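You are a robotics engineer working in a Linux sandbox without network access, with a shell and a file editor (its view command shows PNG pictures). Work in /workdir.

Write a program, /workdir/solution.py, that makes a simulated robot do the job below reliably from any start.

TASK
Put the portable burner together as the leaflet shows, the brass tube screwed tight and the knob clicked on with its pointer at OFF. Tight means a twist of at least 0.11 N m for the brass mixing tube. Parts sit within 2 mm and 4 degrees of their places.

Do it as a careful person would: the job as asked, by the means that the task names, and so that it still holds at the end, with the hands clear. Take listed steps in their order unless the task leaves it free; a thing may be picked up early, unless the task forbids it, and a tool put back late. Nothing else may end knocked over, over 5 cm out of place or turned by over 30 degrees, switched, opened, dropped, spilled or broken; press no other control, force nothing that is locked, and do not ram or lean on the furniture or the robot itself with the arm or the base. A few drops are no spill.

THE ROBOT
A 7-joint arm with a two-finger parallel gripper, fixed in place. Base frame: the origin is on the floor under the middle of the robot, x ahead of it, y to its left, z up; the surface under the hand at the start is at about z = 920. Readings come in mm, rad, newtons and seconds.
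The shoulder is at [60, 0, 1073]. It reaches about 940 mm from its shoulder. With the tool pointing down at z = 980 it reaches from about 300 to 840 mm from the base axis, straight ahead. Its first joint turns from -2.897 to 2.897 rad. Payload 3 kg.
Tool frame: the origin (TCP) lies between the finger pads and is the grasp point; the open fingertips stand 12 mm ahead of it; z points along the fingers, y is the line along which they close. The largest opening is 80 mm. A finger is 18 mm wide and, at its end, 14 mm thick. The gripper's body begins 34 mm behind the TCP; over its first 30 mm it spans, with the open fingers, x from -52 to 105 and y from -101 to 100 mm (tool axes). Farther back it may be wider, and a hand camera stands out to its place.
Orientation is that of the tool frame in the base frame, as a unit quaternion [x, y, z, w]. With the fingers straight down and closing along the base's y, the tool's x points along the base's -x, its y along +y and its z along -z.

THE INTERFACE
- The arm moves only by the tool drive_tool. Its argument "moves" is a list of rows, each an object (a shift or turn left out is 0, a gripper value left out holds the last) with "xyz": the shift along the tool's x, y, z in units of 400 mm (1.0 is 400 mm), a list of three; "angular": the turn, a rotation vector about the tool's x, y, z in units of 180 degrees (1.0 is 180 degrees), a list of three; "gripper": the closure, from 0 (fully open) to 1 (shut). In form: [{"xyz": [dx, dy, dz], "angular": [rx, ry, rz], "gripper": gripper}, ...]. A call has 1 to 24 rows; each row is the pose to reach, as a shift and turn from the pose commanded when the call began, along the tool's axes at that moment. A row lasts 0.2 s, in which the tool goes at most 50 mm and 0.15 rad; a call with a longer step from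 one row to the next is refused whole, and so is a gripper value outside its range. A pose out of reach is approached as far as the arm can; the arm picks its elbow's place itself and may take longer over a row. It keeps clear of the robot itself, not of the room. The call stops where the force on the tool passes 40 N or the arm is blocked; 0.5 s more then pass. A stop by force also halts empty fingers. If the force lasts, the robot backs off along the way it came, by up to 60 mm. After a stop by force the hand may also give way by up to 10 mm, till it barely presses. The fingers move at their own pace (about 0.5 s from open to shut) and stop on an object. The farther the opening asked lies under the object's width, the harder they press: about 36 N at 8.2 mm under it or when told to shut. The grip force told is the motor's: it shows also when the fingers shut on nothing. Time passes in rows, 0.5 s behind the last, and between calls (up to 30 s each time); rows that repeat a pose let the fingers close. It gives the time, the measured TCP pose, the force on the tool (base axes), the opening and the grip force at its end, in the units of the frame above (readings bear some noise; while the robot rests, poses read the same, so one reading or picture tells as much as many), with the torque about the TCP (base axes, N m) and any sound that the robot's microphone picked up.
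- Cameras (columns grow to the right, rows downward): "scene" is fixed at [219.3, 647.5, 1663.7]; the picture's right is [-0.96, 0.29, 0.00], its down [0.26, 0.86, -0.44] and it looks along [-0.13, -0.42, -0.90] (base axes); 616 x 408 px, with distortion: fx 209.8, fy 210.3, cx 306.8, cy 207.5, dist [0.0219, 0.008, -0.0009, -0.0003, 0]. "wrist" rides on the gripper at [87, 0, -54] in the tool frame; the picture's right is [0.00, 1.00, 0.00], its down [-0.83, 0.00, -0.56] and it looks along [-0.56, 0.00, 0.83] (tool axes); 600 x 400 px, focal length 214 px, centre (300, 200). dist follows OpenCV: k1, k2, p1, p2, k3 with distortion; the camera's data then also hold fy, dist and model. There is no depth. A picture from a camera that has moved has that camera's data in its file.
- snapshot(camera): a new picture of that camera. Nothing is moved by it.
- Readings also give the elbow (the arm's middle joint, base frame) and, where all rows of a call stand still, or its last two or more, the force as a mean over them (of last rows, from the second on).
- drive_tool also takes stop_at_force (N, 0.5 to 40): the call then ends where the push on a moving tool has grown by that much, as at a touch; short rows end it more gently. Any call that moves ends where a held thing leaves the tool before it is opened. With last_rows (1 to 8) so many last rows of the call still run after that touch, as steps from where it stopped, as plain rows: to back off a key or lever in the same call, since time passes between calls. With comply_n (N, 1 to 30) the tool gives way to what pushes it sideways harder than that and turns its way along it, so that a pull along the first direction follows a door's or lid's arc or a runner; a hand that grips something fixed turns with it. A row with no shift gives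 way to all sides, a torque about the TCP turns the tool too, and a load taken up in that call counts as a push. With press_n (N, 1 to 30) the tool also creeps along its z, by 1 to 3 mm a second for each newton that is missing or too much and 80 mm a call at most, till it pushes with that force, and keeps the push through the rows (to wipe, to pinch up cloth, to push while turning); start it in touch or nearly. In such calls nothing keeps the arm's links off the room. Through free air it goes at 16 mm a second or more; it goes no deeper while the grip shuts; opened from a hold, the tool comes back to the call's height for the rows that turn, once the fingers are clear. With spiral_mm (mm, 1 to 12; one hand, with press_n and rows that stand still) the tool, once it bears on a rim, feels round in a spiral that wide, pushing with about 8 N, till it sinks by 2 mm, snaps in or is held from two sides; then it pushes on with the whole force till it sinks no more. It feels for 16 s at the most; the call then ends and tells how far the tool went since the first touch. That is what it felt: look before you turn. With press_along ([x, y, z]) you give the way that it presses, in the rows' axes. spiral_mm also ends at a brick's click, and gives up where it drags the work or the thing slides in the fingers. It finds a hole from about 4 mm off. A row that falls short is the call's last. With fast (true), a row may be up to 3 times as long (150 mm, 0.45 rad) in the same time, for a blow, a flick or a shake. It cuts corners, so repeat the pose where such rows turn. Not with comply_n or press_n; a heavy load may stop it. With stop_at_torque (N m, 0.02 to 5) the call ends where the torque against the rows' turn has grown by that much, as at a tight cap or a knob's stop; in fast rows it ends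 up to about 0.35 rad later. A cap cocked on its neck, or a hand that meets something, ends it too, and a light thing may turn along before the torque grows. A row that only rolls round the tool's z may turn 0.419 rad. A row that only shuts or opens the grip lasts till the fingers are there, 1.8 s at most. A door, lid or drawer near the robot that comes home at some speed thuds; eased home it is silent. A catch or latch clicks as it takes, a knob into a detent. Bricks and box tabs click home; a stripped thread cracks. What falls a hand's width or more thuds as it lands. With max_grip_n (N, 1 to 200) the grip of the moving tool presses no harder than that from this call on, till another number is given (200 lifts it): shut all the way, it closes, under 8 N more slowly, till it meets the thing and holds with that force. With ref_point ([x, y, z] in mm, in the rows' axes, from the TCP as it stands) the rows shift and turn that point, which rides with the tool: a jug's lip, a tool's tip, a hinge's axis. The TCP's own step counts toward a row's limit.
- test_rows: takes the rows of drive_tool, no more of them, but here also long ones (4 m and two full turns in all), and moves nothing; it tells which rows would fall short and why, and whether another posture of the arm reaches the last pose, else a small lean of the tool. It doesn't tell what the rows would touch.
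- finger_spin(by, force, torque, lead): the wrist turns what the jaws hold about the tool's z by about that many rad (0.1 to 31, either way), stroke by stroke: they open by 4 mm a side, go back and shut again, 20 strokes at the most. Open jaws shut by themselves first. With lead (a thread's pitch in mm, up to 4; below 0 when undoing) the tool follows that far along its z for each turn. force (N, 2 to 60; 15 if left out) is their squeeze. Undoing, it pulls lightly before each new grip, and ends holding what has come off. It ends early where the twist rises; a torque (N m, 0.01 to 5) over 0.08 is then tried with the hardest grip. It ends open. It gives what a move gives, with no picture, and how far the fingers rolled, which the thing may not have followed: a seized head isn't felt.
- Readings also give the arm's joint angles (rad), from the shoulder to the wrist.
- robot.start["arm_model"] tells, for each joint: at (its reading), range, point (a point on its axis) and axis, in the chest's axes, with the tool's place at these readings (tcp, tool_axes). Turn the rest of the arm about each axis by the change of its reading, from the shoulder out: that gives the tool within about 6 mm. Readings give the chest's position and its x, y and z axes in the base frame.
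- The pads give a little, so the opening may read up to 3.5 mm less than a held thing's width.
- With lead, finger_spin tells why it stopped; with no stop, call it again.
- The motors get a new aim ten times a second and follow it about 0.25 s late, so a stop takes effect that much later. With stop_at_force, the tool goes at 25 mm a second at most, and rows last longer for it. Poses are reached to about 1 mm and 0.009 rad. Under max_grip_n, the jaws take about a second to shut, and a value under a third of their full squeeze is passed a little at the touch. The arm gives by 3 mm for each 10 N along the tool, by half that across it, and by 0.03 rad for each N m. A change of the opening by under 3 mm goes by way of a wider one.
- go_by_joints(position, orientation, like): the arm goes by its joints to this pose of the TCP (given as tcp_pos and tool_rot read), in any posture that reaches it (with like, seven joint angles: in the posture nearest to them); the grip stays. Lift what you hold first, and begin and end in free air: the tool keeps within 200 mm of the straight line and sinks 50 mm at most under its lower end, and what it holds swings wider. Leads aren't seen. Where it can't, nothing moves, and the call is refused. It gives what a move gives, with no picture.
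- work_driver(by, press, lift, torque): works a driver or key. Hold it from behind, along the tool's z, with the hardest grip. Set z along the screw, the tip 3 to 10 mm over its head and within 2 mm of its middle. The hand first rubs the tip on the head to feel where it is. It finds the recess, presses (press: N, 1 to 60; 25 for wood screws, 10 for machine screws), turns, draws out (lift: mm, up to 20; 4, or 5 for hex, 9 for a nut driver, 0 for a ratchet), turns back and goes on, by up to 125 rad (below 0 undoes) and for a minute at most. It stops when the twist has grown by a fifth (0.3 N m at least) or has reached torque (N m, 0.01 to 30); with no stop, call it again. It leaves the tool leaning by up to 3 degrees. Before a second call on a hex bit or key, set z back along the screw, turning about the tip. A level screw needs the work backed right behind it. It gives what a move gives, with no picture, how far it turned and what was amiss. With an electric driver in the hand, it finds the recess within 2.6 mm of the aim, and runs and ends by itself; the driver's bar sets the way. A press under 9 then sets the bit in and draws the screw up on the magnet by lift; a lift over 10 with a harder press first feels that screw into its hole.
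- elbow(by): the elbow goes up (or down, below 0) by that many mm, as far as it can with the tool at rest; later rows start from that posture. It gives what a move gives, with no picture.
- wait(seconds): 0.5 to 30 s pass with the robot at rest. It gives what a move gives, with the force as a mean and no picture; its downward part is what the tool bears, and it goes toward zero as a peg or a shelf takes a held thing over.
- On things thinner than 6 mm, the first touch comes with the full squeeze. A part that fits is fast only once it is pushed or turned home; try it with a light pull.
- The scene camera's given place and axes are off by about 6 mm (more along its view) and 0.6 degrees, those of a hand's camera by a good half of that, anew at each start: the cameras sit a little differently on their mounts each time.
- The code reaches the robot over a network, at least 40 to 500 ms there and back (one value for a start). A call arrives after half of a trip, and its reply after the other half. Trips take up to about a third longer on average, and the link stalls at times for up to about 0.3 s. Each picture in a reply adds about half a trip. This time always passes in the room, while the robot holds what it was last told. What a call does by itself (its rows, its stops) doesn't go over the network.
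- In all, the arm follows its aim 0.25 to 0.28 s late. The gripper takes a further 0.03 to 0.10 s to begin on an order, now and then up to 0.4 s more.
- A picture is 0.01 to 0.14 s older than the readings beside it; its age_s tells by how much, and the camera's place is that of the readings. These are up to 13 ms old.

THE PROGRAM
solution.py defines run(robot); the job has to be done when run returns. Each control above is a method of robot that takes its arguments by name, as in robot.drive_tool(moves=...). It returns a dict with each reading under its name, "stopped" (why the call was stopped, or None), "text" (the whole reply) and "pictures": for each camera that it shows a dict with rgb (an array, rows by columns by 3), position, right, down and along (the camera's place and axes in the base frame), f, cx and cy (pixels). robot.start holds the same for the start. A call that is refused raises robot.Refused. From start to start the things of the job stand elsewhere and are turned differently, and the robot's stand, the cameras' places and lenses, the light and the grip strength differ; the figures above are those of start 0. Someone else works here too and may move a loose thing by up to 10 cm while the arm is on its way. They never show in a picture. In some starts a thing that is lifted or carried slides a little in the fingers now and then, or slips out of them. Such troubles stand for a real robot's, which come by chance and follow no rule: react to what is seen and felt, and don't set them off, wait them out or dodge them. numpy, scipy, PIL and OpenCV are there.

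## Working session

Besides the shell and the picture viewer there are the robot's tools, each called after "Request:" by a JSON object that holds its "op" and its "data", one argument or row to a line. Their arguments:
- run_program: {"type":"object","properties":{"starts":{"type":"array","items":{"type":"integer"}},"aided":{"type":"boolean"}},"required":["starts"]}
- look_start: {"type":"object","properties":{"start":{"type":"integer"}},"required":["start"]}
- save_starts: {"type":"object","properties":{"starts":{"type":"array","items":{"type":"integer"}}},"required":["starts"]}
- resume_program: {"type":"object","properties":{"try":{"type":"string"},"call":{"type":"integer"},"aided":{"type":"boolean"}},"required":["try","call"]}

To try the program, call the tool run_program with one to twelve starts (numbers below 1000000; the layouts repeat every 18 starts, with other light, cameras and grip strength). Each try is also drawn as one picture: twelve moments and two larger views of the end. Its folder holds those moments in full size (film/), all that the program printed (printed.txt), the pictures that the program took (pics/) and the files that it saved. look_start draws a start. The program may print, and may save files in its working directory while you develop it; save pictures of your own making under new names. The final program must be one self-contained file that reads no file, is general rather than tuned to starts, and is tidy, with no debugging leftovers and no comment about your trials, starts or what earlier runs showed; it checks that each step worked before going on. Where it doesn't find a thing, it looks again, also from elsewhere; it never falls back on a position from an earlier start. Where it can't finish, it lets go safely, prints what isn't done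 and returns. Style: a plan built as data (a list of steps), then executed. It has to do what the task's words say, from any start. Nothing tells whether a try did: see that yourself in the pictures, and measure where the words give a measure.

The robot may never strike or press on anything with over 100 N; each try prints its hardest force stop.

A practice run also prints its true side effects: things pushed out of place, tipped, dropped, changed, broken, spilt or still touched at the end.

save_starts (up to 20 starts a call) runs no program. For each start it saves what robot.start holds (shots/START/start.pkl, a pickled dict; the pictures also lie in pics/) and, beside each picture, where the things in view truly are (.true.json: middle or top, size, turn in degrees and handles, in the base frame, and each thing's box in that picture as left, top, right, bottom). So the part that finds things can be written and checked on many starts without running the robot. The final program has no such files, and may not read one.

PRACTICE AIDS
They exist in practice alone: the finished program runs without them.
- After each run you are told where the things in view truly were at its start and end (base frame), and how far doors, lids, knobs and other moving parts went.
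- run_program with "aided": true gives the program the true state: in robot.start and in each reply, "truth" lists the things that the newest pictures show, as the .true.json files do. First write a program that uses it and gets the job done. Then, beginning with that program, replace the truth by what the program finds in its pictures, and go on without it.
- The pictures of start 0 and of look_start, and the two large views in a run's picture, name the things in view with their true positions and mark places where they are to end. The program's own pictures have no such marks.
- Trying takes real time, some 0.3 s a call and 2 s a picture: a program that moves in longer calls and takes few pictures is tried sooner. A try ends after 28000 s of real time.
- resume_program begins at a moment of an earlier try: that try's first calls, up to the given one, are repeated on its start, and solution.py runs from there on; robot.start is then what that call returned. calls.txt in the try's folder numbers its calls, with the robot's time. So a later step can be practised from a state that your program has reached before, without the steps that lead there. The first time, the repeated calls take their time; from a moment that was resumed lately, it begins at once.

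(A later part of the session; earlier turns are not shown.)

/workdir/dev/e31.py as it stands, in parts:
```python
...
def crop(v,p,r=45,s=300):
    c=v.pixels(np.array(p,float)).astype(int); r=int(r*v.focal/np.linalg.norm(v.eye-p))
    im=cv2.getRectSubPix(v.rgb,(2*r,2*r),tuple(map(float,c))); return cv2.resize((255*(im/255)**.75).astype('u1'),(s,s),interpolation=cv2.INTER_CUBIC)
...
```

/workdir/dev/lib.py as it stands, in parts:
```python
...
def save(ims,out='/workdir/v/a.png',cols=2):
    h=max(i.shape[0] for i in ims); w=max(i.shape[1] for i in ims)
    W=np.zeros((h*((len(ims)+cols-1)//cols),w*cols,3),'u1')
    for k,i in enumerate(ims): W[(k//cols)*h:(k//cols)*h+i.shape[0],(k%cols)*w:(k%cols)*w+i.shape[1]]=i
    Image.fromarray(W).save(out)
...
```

Request:
{"op": "run_program", "data": {
  "starts": [122,132,133,134,135,136,137,138,139,140,141,142]
}}

```text
start 122: the program ran to its end; ended at 675 s after 322 calls; force stops 0; side effects: none; picture: runs/038_start122/film.png
truly, at the start (base frame, mm): portable burner case middle [451.0, 0.0, 957.0], turned -90.0 degrees; drip ring middle [365.0, 244.0, 928.0], turned -9.0 degrees; large burner crown middle [386.0, 429.0, 932.0], turned -105.0 degrees; cap ring middle [432.0, 593.0, 927.0], turned 5.0 degrees; small burner crown middle [337.0, -256.0, 934.0], turned 168.0 degrees; small burner cap middle [442.0, -173.0, 927.0], turned 110.0 degrees; wok support finger middle [538.0, -244.0, 974.0], turned 116.0 degrees; wok support finger middle [586.0, -220.0, 974.0], turned 116.0 degrees; wok support finger middle [587.0, -343.0, 974.0], turned -64.0 degrees; wok support finger middle [636.0, -319.0, 974.0], turned -64.0 degrees; brass mixing tube middle [366.0, -162.0, 934.0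], turned -13.0 degrees; gas knob middle [407.0, -330.0, 931.0], turned -84.0 degrees
truly, at the end (base frame, mm): portable burner case middle [450.0, 1.0, 957.0], turned -90.0 degrees; drip ring middle [470.0, 1.0, 986.0], turned -74.0 degrees; large burner crown middle [469.0, 1.0, 994.0], turned -156.0 degrees; cap ring middle [469.0, 1.0, 1007.0], turned -52.0 degrees; small burner crown middle [469.0, 0.0, 1012.0], turned -94.0 degrees; small burner cap middle [469.0, 0.0, 1028.0], turned 41.0 degrees; wok support finger middle [414.0, -56.0, 1020.0], turned -135.0 degrees; wok support finger middle [413.0, 56.0, 1020.0], turned 135.0 degrees; wok support finger middle [526.0, -56.0, 1020.0], turned -45.0 degrees; wok support finger middle [525.0, 57.0, 1020.0], turned 45.0 degrees; gas knob middle [351.0, 1.0, 991.0], turned -90.0 degrees; finger rest middle [585.0, -283.0, 932.0], turned -64.0 degrees
Trying again: it is not where it was.
Trying again: stopped in row 7: the held thing left the tool.
The burner is put together.

start 132: the program ran to its end; ended at 538 s after 258 calls; force stops 0; side effects: none; picture: runs/038_start132/film.png
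truly, at the start (base frame, mm): portable burner case middle [581.0, 44.0, 957.0], turned -92.0 degrees; drip ring middle [508.0, 276.0, 928.0], turned -87.0 degrees; large burner crown middle [544.0, 438.0, 932.0], turned 150.0 degrees; cap ring middle [565.0, 653.0, 927.0], turned -104.0 degrees; small burner crown middle [558.0, -363.0, 934.0], turned -11.0 degrees; small burner cap middle [763.0, -261.0, 927.0], turned 153.0 degrees; wok support finger middle [611.0, -156.0, 974.0], turned 88.0 degrees; wok support finger middle [665.0, -159.0, 974.0], turned 88.0 degrees; wok support finger middle [606.0, -267.0, 974.0], turned -92.0 degrees; wok support finger middle [660.0, -270.0, 974.0], turned -92.0 degrees; brass mixing tube middle [458.0, -122.0, 934.0], turned 131.0 degrees; gas knob middle [529.0, -261.0, 931.0], turned -24.0 degrees
truly, at the end (base frame, mm): portable burner case middle [581.0, 44.0, 957.0], turned -92.0 degrees; drip ring middle [601.0, 43.0, 986.0], turned -107.0 degrees; large burner crown middle [599.0, 42.0, 994.0], turned 115.0 degrees; cap ring middle [600.0, 43.0, 1007.0], turned -145.0 degrees; small burner crown middle [599.0, 44.0, 1012.0], turned 124.0 degrees; small burner cap middle [599.0, 43.0, 1028.0], turned 153.0 degrees; wok support finger middle [659.0, 97.0, 1020.0], turned 42.0 degrees; wok support finger middle [654.0, -16.0, 1020.0], turned -47.0 degrees; wok support finger middle [546.0, 102.0, 1020.0], turned 133.0 degrees; wok support finger middle [541.0, -10.0, 1020.0], turned -138.0 degrees; gas knob middle [482.0, 48.0, 991.0], turned -92.0 degrees; finger rest middle [635.0, -213.0, 932.0], turned -92.0 degrees
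The burner is put together.

start 133: the program ran to its end; ended at 611 s after 259 calls; force stops 0; side effects: none; picture: runs/038_start133/film.png
truly, at the start (base frame, mm): portable burner case middle [520.0, -4.0, 957.0], turned -88.0 degrees; drip ring middle [457.0, 233.0, 928.0], turned -14.0 degrees; large burner crown middle [400.0, 410.0, 932.0], turned -12.0 degrees; cap ring middle [478.0, 558.0, 927.0], turned -150.0 degrees; small burner crown middle [698.0, -82.0, 934.0], turned 155.0 degrees; small burner cap middle [704.0, -298.0, 927.0], turned -62.0 degrees; wok support finger middle [517.0, -203.0, 974.0], turned 102.0 degrees; wok support finger middle [570.0, -192.0, 974.0], turned 102.0 degrees; wok support finger middle [541.0, -312.0, 974.0], turned -78.0 degrees; wok support finger middle [593.0, -300.0, 974.0], turned -78.0 degrees; brass mixing tube middle [461.0, -187.0, 934.0], turned -100.0 degrees; gas knob middle [448.0, -277.0, 931.0], turned 123.0 degrees
truly, at the end (base frame, mm): portable burner case middle [520.0, -3.0, 957.0], turned -88.0 degrees; drip ring middle [540.0, -2.0, 986.0], turned -58.0 degrees; large burner crown middle [539.0, -2.0, 994.0], turned -62.0 degrees; cap ring middle [539.0, -1.0, 1007.0], turned 156.0 degrees; small burner crown middle [539.0, -2.0, 1012.0], turned -175.0 degrees; small burner cap middle [539.0, -2.0, 1028.0], turned 4.0 degrees; wok support finger middle [593.0, 56.0, 1020.0], turned 47.0 degrees; wok support finger middle [597.0, -56.0, 1020.0], turned -43.0 degrees; wok support finger middle [481.0, 53.0, 1020.0], turned 137.0 degrees; wok support finger middle [485.0, -60.0, 1020.0], turned -133.0 degrees; gas knob middle [421.0, -6.0, 991.0],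 turned -88.0 degrees; finger rest middle [555.0, -252.0, 932.0], turned -78.0 degrees; portable burner leaflet middle [854.0, -201.0, 1053.0], turned -89.0 degrees
Trying again: the knob has come loose.
The burner is put together.

start 134: the program ran to its end; ended at 961 s after 405 calls; force stops 0; side effects: none; picture: runs/038_start134/film.png
truly, at the start (base frame, mm): portable burner case middle [574.0, 56.0, 957.0], turned -94.0 degrees; drip ring middle [495.0, 278.0, 928.0], turned -90.0 degrees; large burner crown middle [551.0, 438.0, 932.0], turned 10.0 degrees; cap ring middle [465.0, 570.0, 927.0], turned 92.0 degrees; small burner crown middle [692.0, -121.0, 934.0], turned 99.0 degrees; small burner cap middle [472.0, -338.0, 927.0], turned 88.0 degrees; wok support finger middle [575.0, -169.0, 974.0], turned 92.0 degrees; wok support finger middle [629.0, -167.0, 974.0], turned 92.0 degrees; wok support finger middle [579.0, -280.0, 974.0], turned -88.0 degrees; wok support finger middle [633.0, -278.0, 974.0], turned -88.0 degrees; brass mixing tube middle [514.0, -168.0, 934.0], turned -115.0 degrees; gas knob middle [425.0, -242.0, 931.0], turned -79.0 degrees; finger rest middle [604.0, -224.0, 932.0], turned -88.0 degrees; portable burner leaflet middle [905.0, -147.0, 1053.0], turned -99.0 degrees
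truly, at the end (base frame, mm): portable burner case middle [574.0, 57.0, 957.0], turned -94.0 degrees; drip ring middle [592.0, 55.0, 986.0], turned -111.0 degrees; large burner crown middle [592.0, 56.0, 994.0], turned -19.0 degrees; cap ring middle [593.0, 55.0, 1007.0], turned 41.0 degrees; small burner crown middle [593.0, 55.0, 1012.0], turned 169.0 degrees; small burner cap middle [593.0, 55.0, 1028.0], turned -120.0 degrees; wok support finger middle [533.0, 3.0, 1020.0], turned -138.0 degrees; wok support finger middle [540.0, 115.0, 1020.0], turned 132.0 degrees; wok support finger middle [646.0, -4.0, 1020.0], turned -49.0 degrees; wok support finger middle [653.0, 108.0, 1020.0], turned 41.0 degrees; gas knob middle [475.0, 63.0, 991.0], turned -94.0 degrees; finger rest middle [604.0, -224.0, 932.0], turned -88.0 degrees; portable burner leaflet middle [905.0, -147.0, 1053.0], turned -99.0 degrees
Trying again: stopped in row 6: the held thing left the tool.
Trying again: stopped in row 2: the held thing left the tool.
Trying again: it is not where it was.
Trying again: it doesn't go into its place.
Trying again: stopped in row 17: the held thing left the tool.
Trying again: stopped in row 10: the held thing left the tool.
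Trying again: it doesn't go into its place.
Trying again: a part doesn't sit right.
The burner is put together.

start 135: the program ran to its end; ended at 629 s after 256 calls; force stops 0; side effects: none; picture: runs/038_start135/film.png
truly, at the start (base frame, mm): portable burner case middle [585.0, 1.0, 957.0], turned -93.0 degrees; drip ring middle [536.0, 263.0, 928.0], turned -87.0 degrees; large burner crown middle [564.0, 418.0, 932.0], turned -98.0 degrees; cap ring middle [527.0, 623.0, 927.0], turned -16.0 degrees; small burner crown middle [480.0, -229.0, 934.0], turned 70.0 degrees; small burner cap middle [768.0, -288.0, 927.0], turned -9.0 degrees; wok support finger middle [653.0, -200.0, 974.0], turned 90.0 degrees; wok support finger middle [707.0, -200.0, 974.0], turned 90.0 degrees; wok support finger middle [653.0, -310.0, 974.0], turned -90.0 degrees; wok support finger middle [707.0, -310.0, 974.0], turned -90.0 degrees; brass mixing tube middle [530.0, -177.0, 934.0], turned 157.0 degrees; gas knob middle [597.0, -243.0, 931.0], turned -69.0 degrees; finger rest middle [680.0, -255.0, 932.0], turned -90.0 degrees
truly, at the end (base frame, mm): portable burner case middle [584.0, 1.0, 957.0], turned -93.0 degrees; drip ring middle [603.0, 0.0, 986.0], turned -111.0 degrees; large burner crown middle [602.0, 1.0, 994.0], turned -137.0 degrees; cap ring middle [603.0, 0.0, 1007.0], turned -76.0 degrees; small burner crown middle [603.0, -1.0, 1012.0], turned 85.0 degrees; small burner cap middle [603.0, 0.0, 1028.0], turned 61.0 degrees; wok support finger middle [662.0, 53.0, 1020.0], turned 41.0 degrees; wok support finger middle [656.0, -59.0, 1020.0], turned -48.0 degrees; wok support finger middle [550.0, 60.0, 1020.0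], turned 132.0 degrees; wok support finger middle [543.0, -53.0, 1020.0], turned -138.0 degrees; gas knob middle [485.0, 6.0, 991.0], turned -93.0 degrees; finger rest middle [680.0, -255.0, 932.0], turned -90.0 degrees; portable burner leaflet middle [930.0, -214.0, 1053.0], turned -88.0 degrees
Trying again: stopped in row 1: the held thing left the tool.
Trying again: stopped in row 1: the held thing left the tool.
The burner is put together.

start 136: the program ran to its end; ended at 615 s after 253 calls; force stops 0; side effects: none; picture: runs/038_start136/film.png
truly, at the start (base frame, mm): portable burner case middle [436.0, 386.0, 957.0], turned -45.0 degrees; drip ring middle [199.0, 468.0, 928.0], turned -46.0 degrees; large burner crown middle [100.0, 627.0, 932.0], turned 157.0 degrees; cap ring middle [-8.0, 748.0, 927.0], turned 44.0 degrees; small burner crown middle [562.0, 86.0, 934.0], turned 90.0 degrees; small burner cap middle [688.0, 60.0, 927.0], turned 122.0 degrees; wok support finger middle [630.0, 302.0, 974.0], turned 106.0 degrees; wok support finger middle [682.0, 317.0, 974.0], turned 106.0 degrees; wok support finger middle [661.0, 195.0, 974.0], turned -74.0 degrees; wok support finger middle [713.0, 210.0, 974.0], turned -74.0 degrees; brass mixing tube middle [574.0, 172.0, 934.0], turned 26.0 degrees; gas knob middle [619.0, 48.0, 931.0], turned 134.0 degrees; finger rest middle [671.0, 256.0, 932.0], turned -74.0 degrees
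truly, at the end (base frame, mm): portable burner case middle [435.0, 386.0, 957.0], turned -45.0 degrees; drip ring middle [449.0, 399.0, 986.0], turned -60.0 degrees; large burner crown middle [448.0, 400.0, 994.0], turned 117.0 degrees; cap ring middle [448.0, 400.0, 1007.0], turned 0.0 degrees; small burner crown middle [448.0, 400.0, 1012.0], turned 165.0 degrees; small burner cap middle [448.0, 400.0, 1028.0], turned -128.0 degrees; wok support finger middle [528.0, 400.0, 1020.0], turned 0.0 degrees; wok support finger middle [448.0, 479.0, 1020.0], turned 90.0 degrees; wok support finger middle [450.0, 320.0, 1020.0], turned -90.0 degrees; wok support finger middle [369.0, 399.0, 1020.0], turned -179.0 degrees; gas knob middle [366.0, 316.0, 991.0], turned -44.0 degrees; finger rest middle [671.0, 256.0, 932.0], turned -74.0 degrees; portable burner leaflet middle [771.0, 467.0, 1053.0], turned -47.0 degrees
Trying again: it is not where it was.
The burner is put together.

start 137: the program ran to its end; ended at 1414 s after 554 calls; force stops 0; side effects: none; picture: runs/038_start137/film.png
truly, at the start (base frame, mm): portable burner case middle [501.0, 0.0, 957.0], turned -90.0 degrees; drip ring middle [431.0, 254.0, 928.0], turned -90.0 degrees; large burner crown middle [489.0, 402.0, 932.0], turned 4.0 degrees; cap ring middle [434.0, 540.0, 927.0], turned 141.0 degrees; small burner crown middle [484.0, -322.0, 934.0], turned 34.0 degrees; small burner cap middle [484.0, -173.0, 927.0], turned 5.0 degrees; wok support finger middle [624.0, -188.0, 974.0], turned 79.0 degrees; wok support finger middle [677.0, -198.0, 974.0], turned 79.0 degrees; wok support finger middle [603.0, -296.0, 974.0], turned -101.0 degrees; wok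 support finger middle [655.0, -307.0, 974.0], turned -101.0 degrees; brass mixing tube middle [384.0, -173.0, 934.0], turned -104.0 degrees; gas knob middle [441.0, -257.0, 931.0], turned -73.0 degrees
truly, at the end (base frame, mm): portable burner case middle [500.0, 1.0, 957.0], turned -90.0 degrees; drip ring middle [520.0, 1.0, 986.0], turned -112.0 degrees; large burner crown middle [519.0, 1.0, 994.0], turned -35.0 degrees; cap ring middle [520.0, -1.0, 1007.0], turned 80.0 degrees; small burner crown middle [518.0, 0.0, 1012.0], turned 69.0 degrees; small burner cap middle [518.0, 0.0, 1028.0], turned -25.0 degrees; wok support finger middle [575.0, 56.0, 1020.0], turned 45.0 degrees; wok support finger middle [575.0, -56.0, 1020.0], turned -45.0 degrees; wok support finger middle [463.0, 57.0, 1020.0], turned 135.0 degrees; wok support finger middle [463.0, -56.0, 1020.0], turned -134.0 degrees; gas knob middle [401.0, 1.0, 991.0], turned -91.0 degrees; finger rest middle [639.0, -247.0, 932.0], turned -101.0 degrees
Trying again: stopped in row 3: the held thing left the tool.
Trying again: stopped in row 6: the held thing left the tool.
Trying again: the fingers met something.
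Trying again: the fingers met something.
Trying again: the fingers didn't close on it.
Trying again: the fingers didn't close on it.
Trying again: the fingers met something.
Trying again: it is not where it was.
Trying again: a part doesn't sit right.
The burner is put together.

start 138: the program ran to its end; ended at 553 s after 253 calls; force stops 0; side effects: none; picture: runs/038_start138/film.png
truly, at the start (base frame, mm): portable burner case middle [441.0, 377.0, 957.0], turned -45.0 degrees; drip ring middle [222.0, 473.0, 928.0], turned -46.0 degrees; large burner crown middle [118.0, 592.0, 932.0], turned 20.0 degrees; cap ring middle [18.0, 717.0, 927.0], turned -15.0 degrees; small burner crown middle [614.0, 35.0, 934.0], turned -89.0 degrees; small burner cap middle [698.0, 143.0, 927.0], turned 137.0 degrees; wok support finger middle [670.0, 285.0, 974.0], turned 137.0 degrees; wok support finger middle [707.0, 325.0, 974.0], turned 137.0 degrees; wok support finger middle [751.0, 209.0, 974.0], turned -43.0 degrees; wok support finger middle [788.0, 249.0, 974.0], turned -43.0 degrees; brass mixing tube middle [572.0, 245.0, 934.0], turned -91.0 degrees; gas knob middle [650.0, 88.0, 931.0], turned 57.0 degrees
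truly, at the end (base frame, mm): portable burner case middle [441.0, 377.0, 957.0], turned -45.0 degrees; drip ring middle [454.0, 390.0, 986.0], turned -61.0 degrees; large burner crown middle [453.0, 390.0, 994.0], turned -22.0 degrees; cap ring middle [453.0, 390.0, 1007.0], turned -59.0 degrees; small burner crown middle [454.0, 389.0, 1012.0], turned -87.0 degrees; small burner cap middle [453.0, 389.0, 1028.0], turned 167.0 degrees; wok support finger middle [454.0, 310.0, 1020.0], turned -90.0 degrees; wok support finger middle [374.0, 390.0, 1020.0], turned 180.0 degrees; wok support finger middle [533.0, 390.0, 1020.0], turned 0.0 degrees; wok support finger middle [454.0, 469.0, 1020.0], turned 90.0 degrees; gas knob middle [370.0, 307.0, 991.0], turned -46.0 degrees; finger rest middle [728.0, 267.0, 932.0], turned -43.0 degrees; portable burner leaflet middle [833.0, 475.0, 1053.0], turned -46.0 degrees
The burner is put together.

start 139: the program ran to its end; ended at 684 s after 286 calls; force stops 0; side effects: none; picture: runs/038_start139/film.png
truly, at the start (base frame, mm): portable burner case middle [587.0, -11.0, 957.0], turned -94.0 degrees; drip ring middle [482.0, 244.0, 928.0], turned -1.0 degrees; large burner crown middle [501.0, 409.0, 932.0], turned -124.0 degrees; cap ring middle [478.0, 618.0, 927.0], turned -96.0 degrees; small burner crown middle [702.0, -264.0, 934.0], turned 26.0 degrees; small burner cap middle [687.0, -404.0, 927.0], turned -33.0 degrees; wok support finger middle [541.0, -209.0, 974.0], turned 94.0 degrees; wok support finger middle [594.0, -205.0, 974.0], turned 94.0 degrees; wok support finger middle [549.0, -319.0, 974.0], turned -86.0 degrees; wok support finger middle [603.0, -315.0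, 974.0], turned -86.0 degrees; brass mixing tube middle [429.0, -180.0, 934.0], turned -112.0 degrees; gas knob middle [461.0, -333.0, 931.0], turned -126.0 degrees; finger rest middle [572.0, -262.0, 932.0], turned -86.0 degrees
truly, at the end (base frame, mm): portable burner case middle [587.0, -10.0, 957.0], turned -94.0 degrees; drip ring middle [606.0, -11.0, 986.0], turned -21.0 degrees; large burner crown middle [606.0, -12.0, 994.0], turned -171.0 degrees; cap ring middle [606.0, -12.0, 1007.0], turned -134.0 degrees; small burner crown middle [605.0, -12.0, 1012.0], turned -89.0 degrees; small burner cap middle [606.0, -12.0, 1028.0], turned 82.0 degrees; wok support finger middle [666.0, 41.0, 1020.0], turned 41.0 degrees; wok support finger middle [658.0, -72.0, 1020.0], turned -49.0 degrees; wok support finger middle [554.0, 49.0, 1020.0], turned 131.0 degrees; wok support finger middle [546.0, -64.0, 1020.0], turned -139.0 degrees; gas knob middle [488.0, -3.0, 991.0], turned -94.0 degrees; finger rest middle [572.0, -262.0, 932.0], turned -85.0 degrees; portable burner leaflet middle [943.0, -220.0, 1053.0], turned -108.0 degrees
Trying again: it has slipped from the fingers.
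Trying again: stopped in row 1: the held thing left the tool.
The burner is put together.

start 140: the program ran to its end; ended at 518 s after 244 calls; force stops 0; side effects: none; picture: runs/038_start140/film.png
truly, at the start (base frame, mm): portable burner case middle [451.0, 0.0, 957.0], turned -90.0 degrees; drip ring middle [365.0, 244.0, 928.0], turned -9.0 degrees; large burner crown middle [386.0, 429.0, 932.0], turned -105.0 degrees; cap ring middle [432.0, 593.0, 927.0], turned 5.0 degrees; small burner crown middle [337.0, -256.0, 934.0], turned 168.0 degrees; small burner cap middle [442.0, -173.0, 927.0], turned 110.0 degrees; wok support finger middle [538.0, -244.0, 974.0], turned 116.0 degrees; wok support finger middle [586.0, -220.0, 974.0], turned 116.0 degrees; wok support finger middle [587.0, -343.0, 974.0], turned -64.0 degrees; wok support finger middle [636.0, -319.0, 974.0], turned -64.0 degrees; brass mixing tube middle [366.0, -162.0, 934.0], turned -13.0 degrees; gas knob middle [407.0, -330.0, 931.0], turned -84.0 degrees; finger rest middle [587.0, -282.0, 932.0], turned -64.0 degrees; portable burner leaflet middle [844.0, -217.0, 1053.0], turned -81.0 degrees
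truly, at the end (base frame, mm): portable burner case middle [451.0, 0.0, 957.0], turned -90.0 degrees; drip ring middle [470.0, 1.0, 986.0], turned -73.0 degrees; large burner crown middle [471.0, -1.0, 994.0], turned -159.0 degrees; cap ring middle [470.0, 0.0, 1007.0], turned -57.0 degrees; small burner crown middle [470.0, 0.0, 1012.0], turned -148.0 degrees; small burner cap middle [470.0, 0.0, 1028.0], turned 41.0 degrees; wok support finger middle [414.0, -57.0, 1020.0], turned -135.0 degrees; wok support finger middle [414.0, 56.0, 1020.0], turned 135.0 degrees; wok support finger middle [526.0, -56.0, 1020.0], turned -45.0 degrees; wok support finger middle [527.0, 56.0, 1020.0], turned 45.0 degrees; gas knob middle [352.0, 0.0, 991.0], turned -90.0 degrees; finger rest middle [588.0, -281.0, 932.0], turned -64.0 degrees
Trying again: it is not where it was.
The burner is put together.

start 141: the program ran to its end; ended at 553 s after 258 calls; force stops 0; side effects: none; picture: runs/038_start141/film.png
truly, at the start (base frame, mm): portable burner case middle [400.0, 411.0, 957.0], turned -47.0 degrees; drip ring middle [209.0, 551.0, 928.0], turned -53.0 degrees; large burner crown middle [99.0, 660.0, 932.0], turned -48.0 degrees; cap ring middle [9.0, 772.0, 927.0], turned -94.0 degrees; small burner crown middle [717.0, 469.0, 934.0], turned -23.0 degrees; small burner cap middle [537.0, 267.0, 927.0], turned -58.0 degrees; wok support finger middle [618.0, 289.0, 974.0], turned 143.0 degrees; wok support finger middle [651.0, 332.0, 974.0], turned 143.0 degrees; wok support finger middle [708.0, 222.0, 974.0], turned -37.0 degrees; wok support finger middle [740.0, 266.0, 974.0], turned -37.0 degrees; brass mixing tube middle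 [452.0, 242.0, 934.0], turned -43.0 degrees; gas knob middle [613.0, 200.0, 931.0], turned 42.0 degrees; finger rest middle [679.0, 277.0, 932.0], turned -37.0 degrees
truly, at the end (base frame, mm): portable burner case middle [401.0, 411.0, 957.0], turned -47.0 degrees; drip ring middle [414.0, 424.0, 986.0], turned -68.0 degrees; large burner crown middle [414.0, 423.0, 994.0], turned -83.0 degrees; cap ring middle [414.0, 423.0, 1007.0], turned -140.0 degrees; small burner crown middle [415.0, 423.0, 1012.0], turned 28.0 degrees; small burner cap middle [416.0, 424.0, 1028.0], turned -128.0 degrees; wok support finger middle [335.0, 427.0, 1020.0], turned 178.0 degrees; wok support finger middle [412.0, 344.0, 1020.0], turned -92.0 degrees; wok support finger middle [494.0, 421.0, 1020.0], turned -2.0 degrees; wok support finger middle [418.0, 503.0, 1020.0], turned 88.0 degrees; gas knob middle [328.0, 343.0, 991.0], turned -47.0 degrees; finger rest middle [679.0, 277.0, 932.0], turned -37.0 degrees
Trying again: it is not where it was.
The burner is put together.

start 142: the program ran to its end; ended at 613 s after 324 calls; force stops 0; side effects: none; picture: runs/038_start142/film.png
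truly, at the start (base frame, mm): portable burner case middle [452.0, -102.0, 957.0], turned -90.0 degrees; drip ring middle [422.0, 148.0, 928.0], turned 100.0 degrees; large burner crown middle [481.0, 320.0, 932.0], turned -89.0 degrees; cap ring middle [406.0, 519.0, 927.0], turned 26.0 degrees; small burner crown middle [334.0, -343.0, 934.0], turned -106.0 degrees; small burner cap middle [445.0, -299.0, 927.0], turned 171.0 degrees; wok support finger middle [546.0, -308.0, 974.0], turned 86.0 degrees; wok support finger middle [600.0, -312.0, 974.0], turned 86.0 degrees; wok support finger middle [538.0, -419.0, 974.0], turned -94.0 degrees; wok support finger middle [591.0, -423.0, 974.0], turned -94.0 degrees; brass mixing tube middle [388.0, -324.0, 934.0], turned 161.0 degrees; gas knob middle [362.0, -413.0, 931.0], turned -94.0 degrees; finger rest middle [569.0, -366.0, 932.0], turned -94.0 degrees; portable burner leaflet middle [869.0, -256.0, 1053.0], turned -93.0 degrees
truly, at the end (base frame, mm): portable burner case middle [452.0, -102.0, 957.0], turned -90.0 degrees; drip ring middle [471.0, -101.0, 986.0], turned 85.0 degrees; large burner crown middle [471.0, -102.0, 994.0], turned -103.0 degrees; cap ring middle [471.0, -101.0, 1007.0], turned -43.0 degrees; small burner crown middle [472.0, -101.0, 1012.0], turned -61.0 degrees; small burner cap middle [472.0, -101.0, 1028.0], turned 140.0 degrees; wok support finger middle [527.0, -45.0, 1020.0], turned 45.0 degrees; wok support finger middle [527.0, -158.0, 1020.0], turned -45.0 degrees; wok support finger middle [414.0, -45.0, 1020.0], turned 135.0 degrees; wok support finger middle [415.0, -158.0, 1020.0], turned -135.0 degrees; gas knob middle [353.0, -102.0, 991.0], turned -89.0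 degrees; finger rest middle [568.0, -366.0, 932.0], turned -94.0 degrees
Trying again: it is not where it was.
Trying again: stopped in row 7: the held thing left the tool.
Trying again: a part doesn't sit right.
The burner is put together.
```

```bash
cd /workdir; cmp solution.py dev/solution_038.py && echo same; wc -l solution.py; ls runs | grep '^038'; grep -n -i -E "open\(|pickle|truth|np\.load|imwrite|imread|\.save\(|start [0-9]+|trial|debug" solution.py | head -20
```

```text
same
1805 solution.py
038_start122
038_start132
038_start133
038_start134
038_start135
038_start136
038_start137
038_start138
038_start139
038_start140
038_start141
038_start142
```

```bash
cd /workdir; for d in runs/038_*; do echo "== $d"; ls $d | tr '\n' ' '; echo; tail -n 6 $d/printed.txt; done
```

```text
== runs/038_start122
calls.txt film film.png pics printed.txt solution.py 
Trying again: it is not where it was.
Trying again: stopped in row 7: the held thing left the tool.
The burner is put together.
== runs/038_start132
calls.txt film film.png pics printed.txt solution.py 
The burner is put together.
== runs/038_start133
calls.txt film film.png pics printed.txt solution.py 
Trying again: the knob has come loose.
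The burner is put together.
== runs/038_start134
calls.txt film film.png pics printed.txt solution.py 
Trying again: it doesn't go into its place.
Trying again: stopped in row 17: the held thing left the tool.
Trying again: stopped in row 10: the held thing left the tool.
Trying again: it doesn't go into its place.
Trying again: a part doesn't sit right.
The burner is put together.
== runs/038_start135
calls.txt film film.png pics printed.txt solution.py 
Trying again: stopped in row 1: the held thing left the tool.
Trying again: stopped in row 1: the held thing left the tool.
The burner is put together.
== runs/038_start136
calls.txt film film.png pics printed.txt solution.py 
Trying again: it is not where it was.
The burner is put together.
== runs/038_start137
calls.txt film film.png pics printed.txt solution.py 
Trying again: the fingers didn't close on it.
Trying again: the fingers didn't close on it.
Trying again: the fingers met something.
Trying again: it is not where it was.
Trying again: a part doesn't sit right.
The burner is put together.
== runs/038_start138
calls.txt film film.png pics printed.txt solution.py 
The burner is put together.
== runs/038_start139
calls.txt film film.png pics printed.txt solution.py 
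Trying again: it has slipped from the fingers.
Trying again: stopped in row 1: the held thing left the tool.
The burner is put together.
== runs/038_start140
calls.txt film film.png pics printed.txt solution.py 
Trying again: it is not where it was.
The burner is put together.
== runs/038_start141
calls.txt film film.png pics printed.txt solution.py 
Trying again: it is not where it was.
The burner is put together.
== runs/038_start142
calls.txt film film.png pics printed.txt solution.py 
Trying again: it is not where it was.
Trying again: stopped in row 7: the held thing left the tool.
Trying again: a part doesn't sit right.
The burner is put together.
```

```bash
cd /workdir; ls runs/038_start137/film; python3 -c "
from PIL import Image
im=Image.open('runs/038_start137/film.png'); print(im.size)"; for d in runs/038_*; do cmp $d/solution.py solution.py || echo differs $d; done
```

```text
00_0s.png
01_40s.png
02_144s.png
03_196s.png
04_242s.png
05_312s.png
06_429s.png
07_564s.png
08_716s.png
09_906s.png
10_1257s.png
11_1414s.png
(1280, 1000)
```

View /workdir/runs/038_start137/film.png

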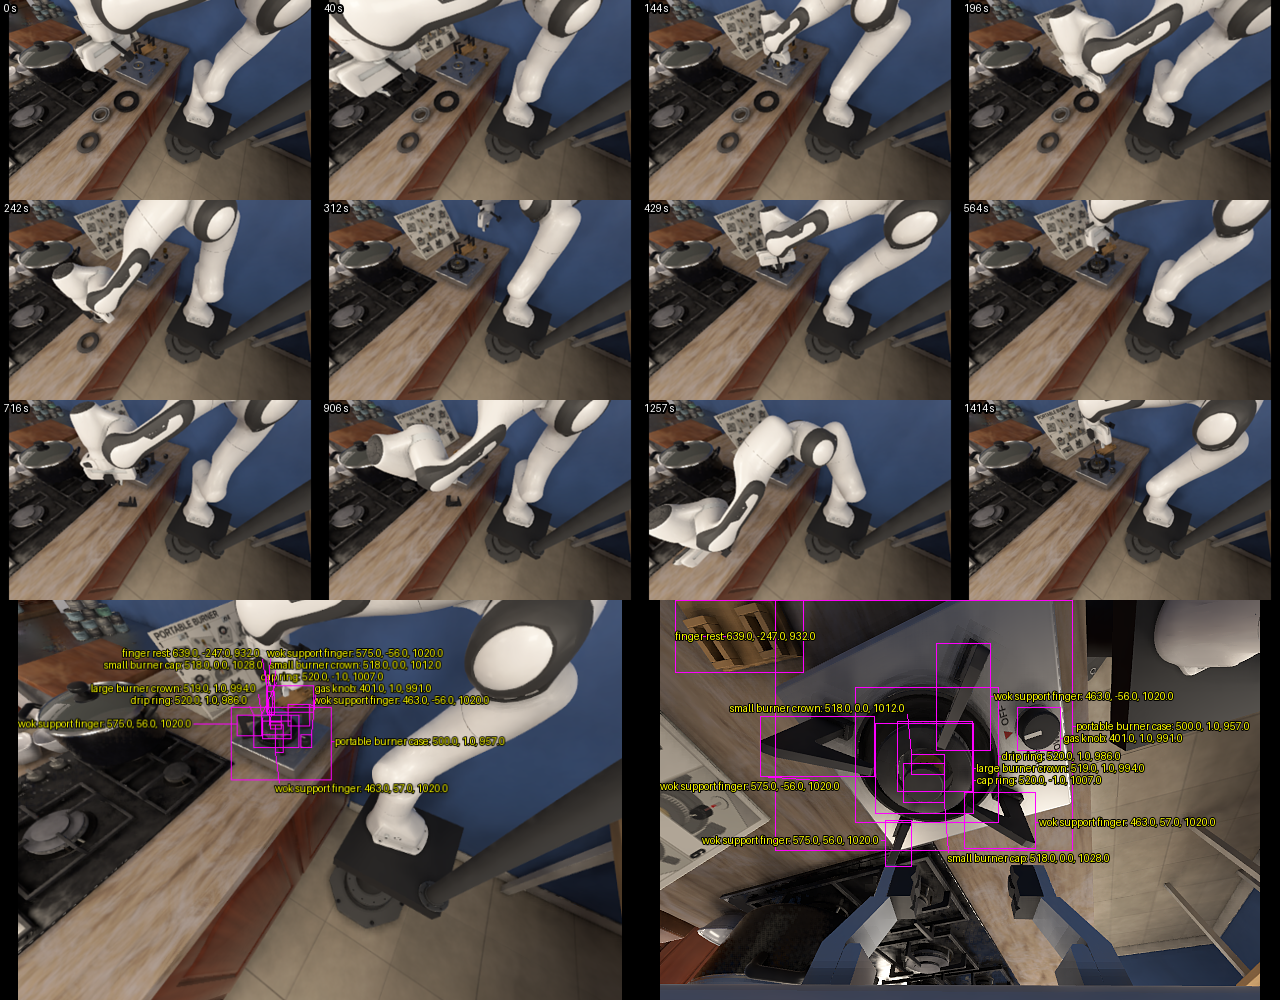

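```bash
cd /workdir; python3 -c "
from PIL import Image, ImageDraw
import glob
ds=[d for d in sorted(glob.glob('runs/038_*')) if not d.endswith('137')]
for k,grp in enumerate((ds[:6],ds[6:])):
    M=Image.new('RGB',(1200,1200))
    for i,d in enumerate(grp):
        im=Image.open(d+'/film.png').crop((660,600,1260,1000))
        ImageDraw.Draw(im).text((4,386),d[-3:],fill=(255,255,255))
        M.paste(im,((i%2)*600,(i//2)*400))
    M.save(f'dev/ends_038_{k}.png')
"
```

```text
(no output)
```

View /workdir/dev/ends_038_0.png

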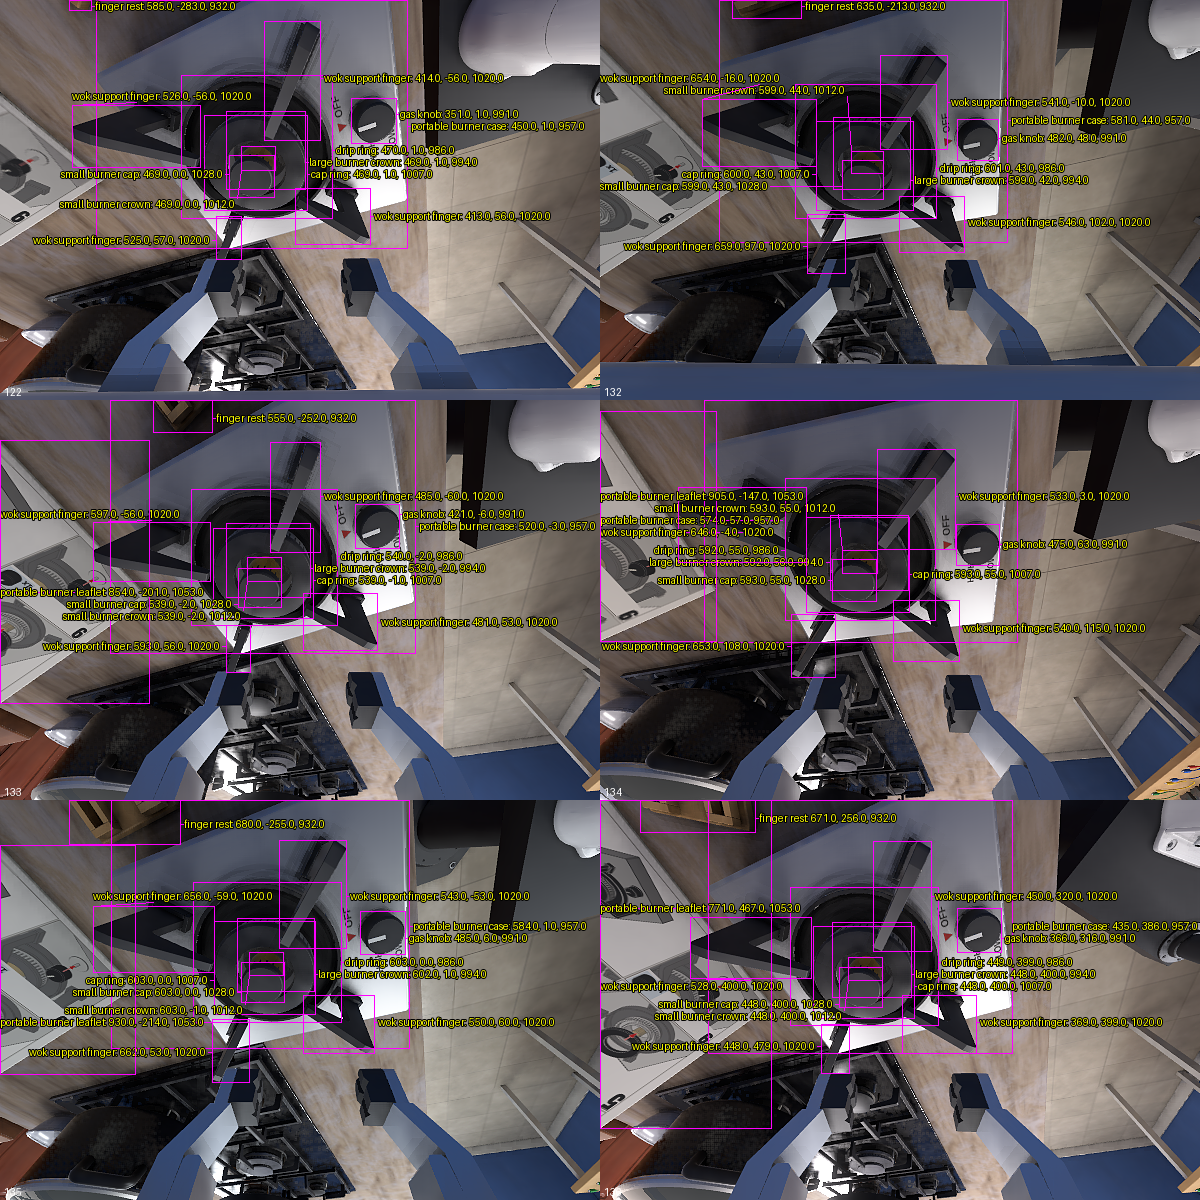

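View /workdir/dev/ends_038_1.png

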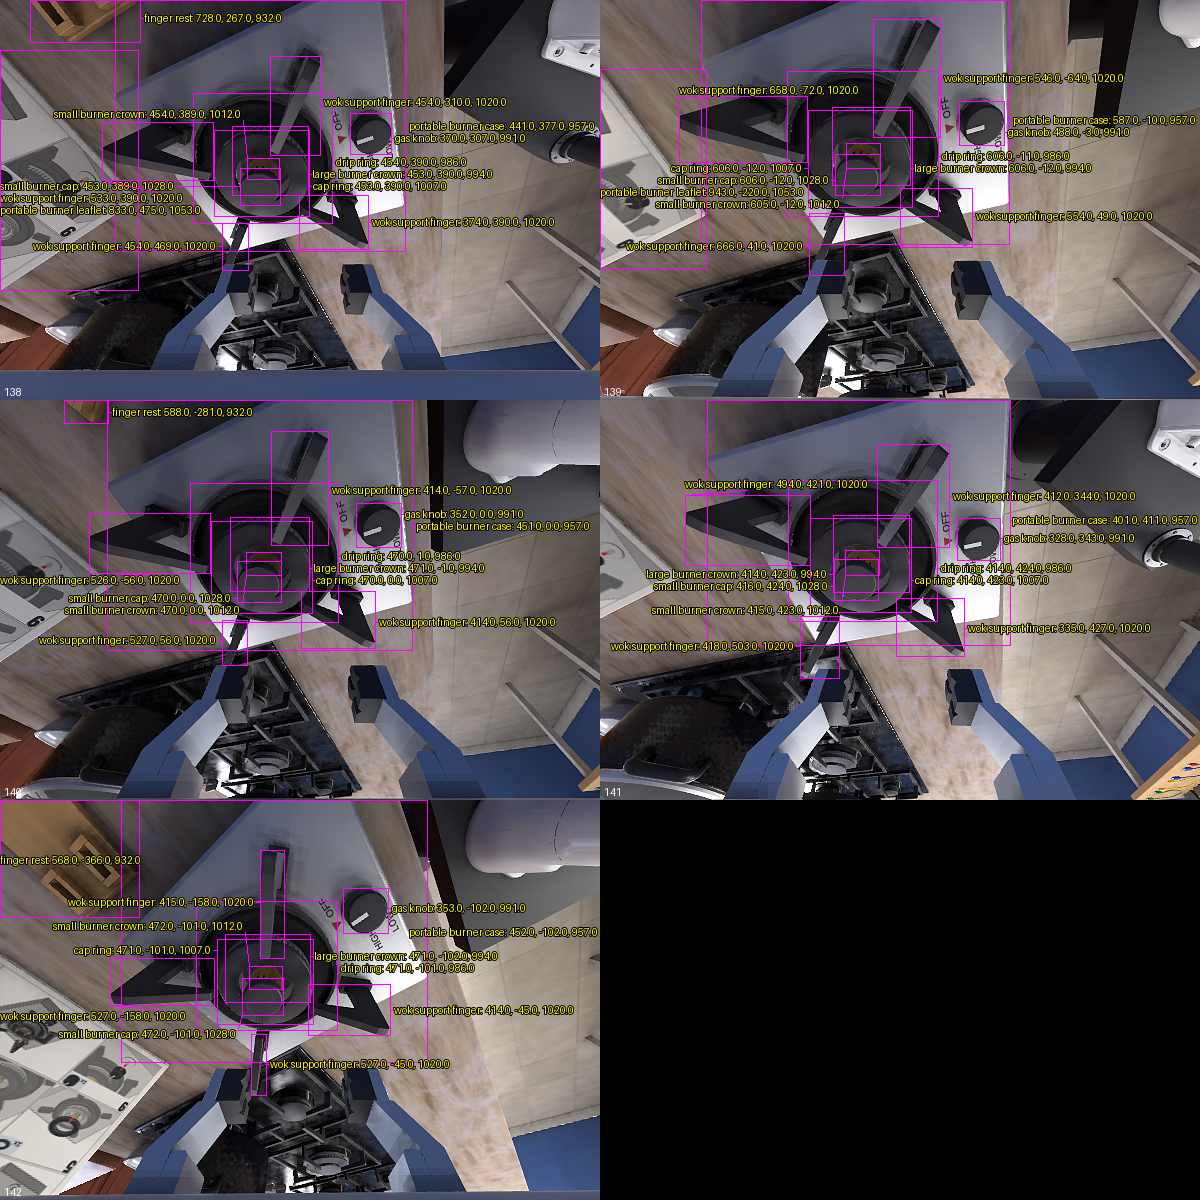

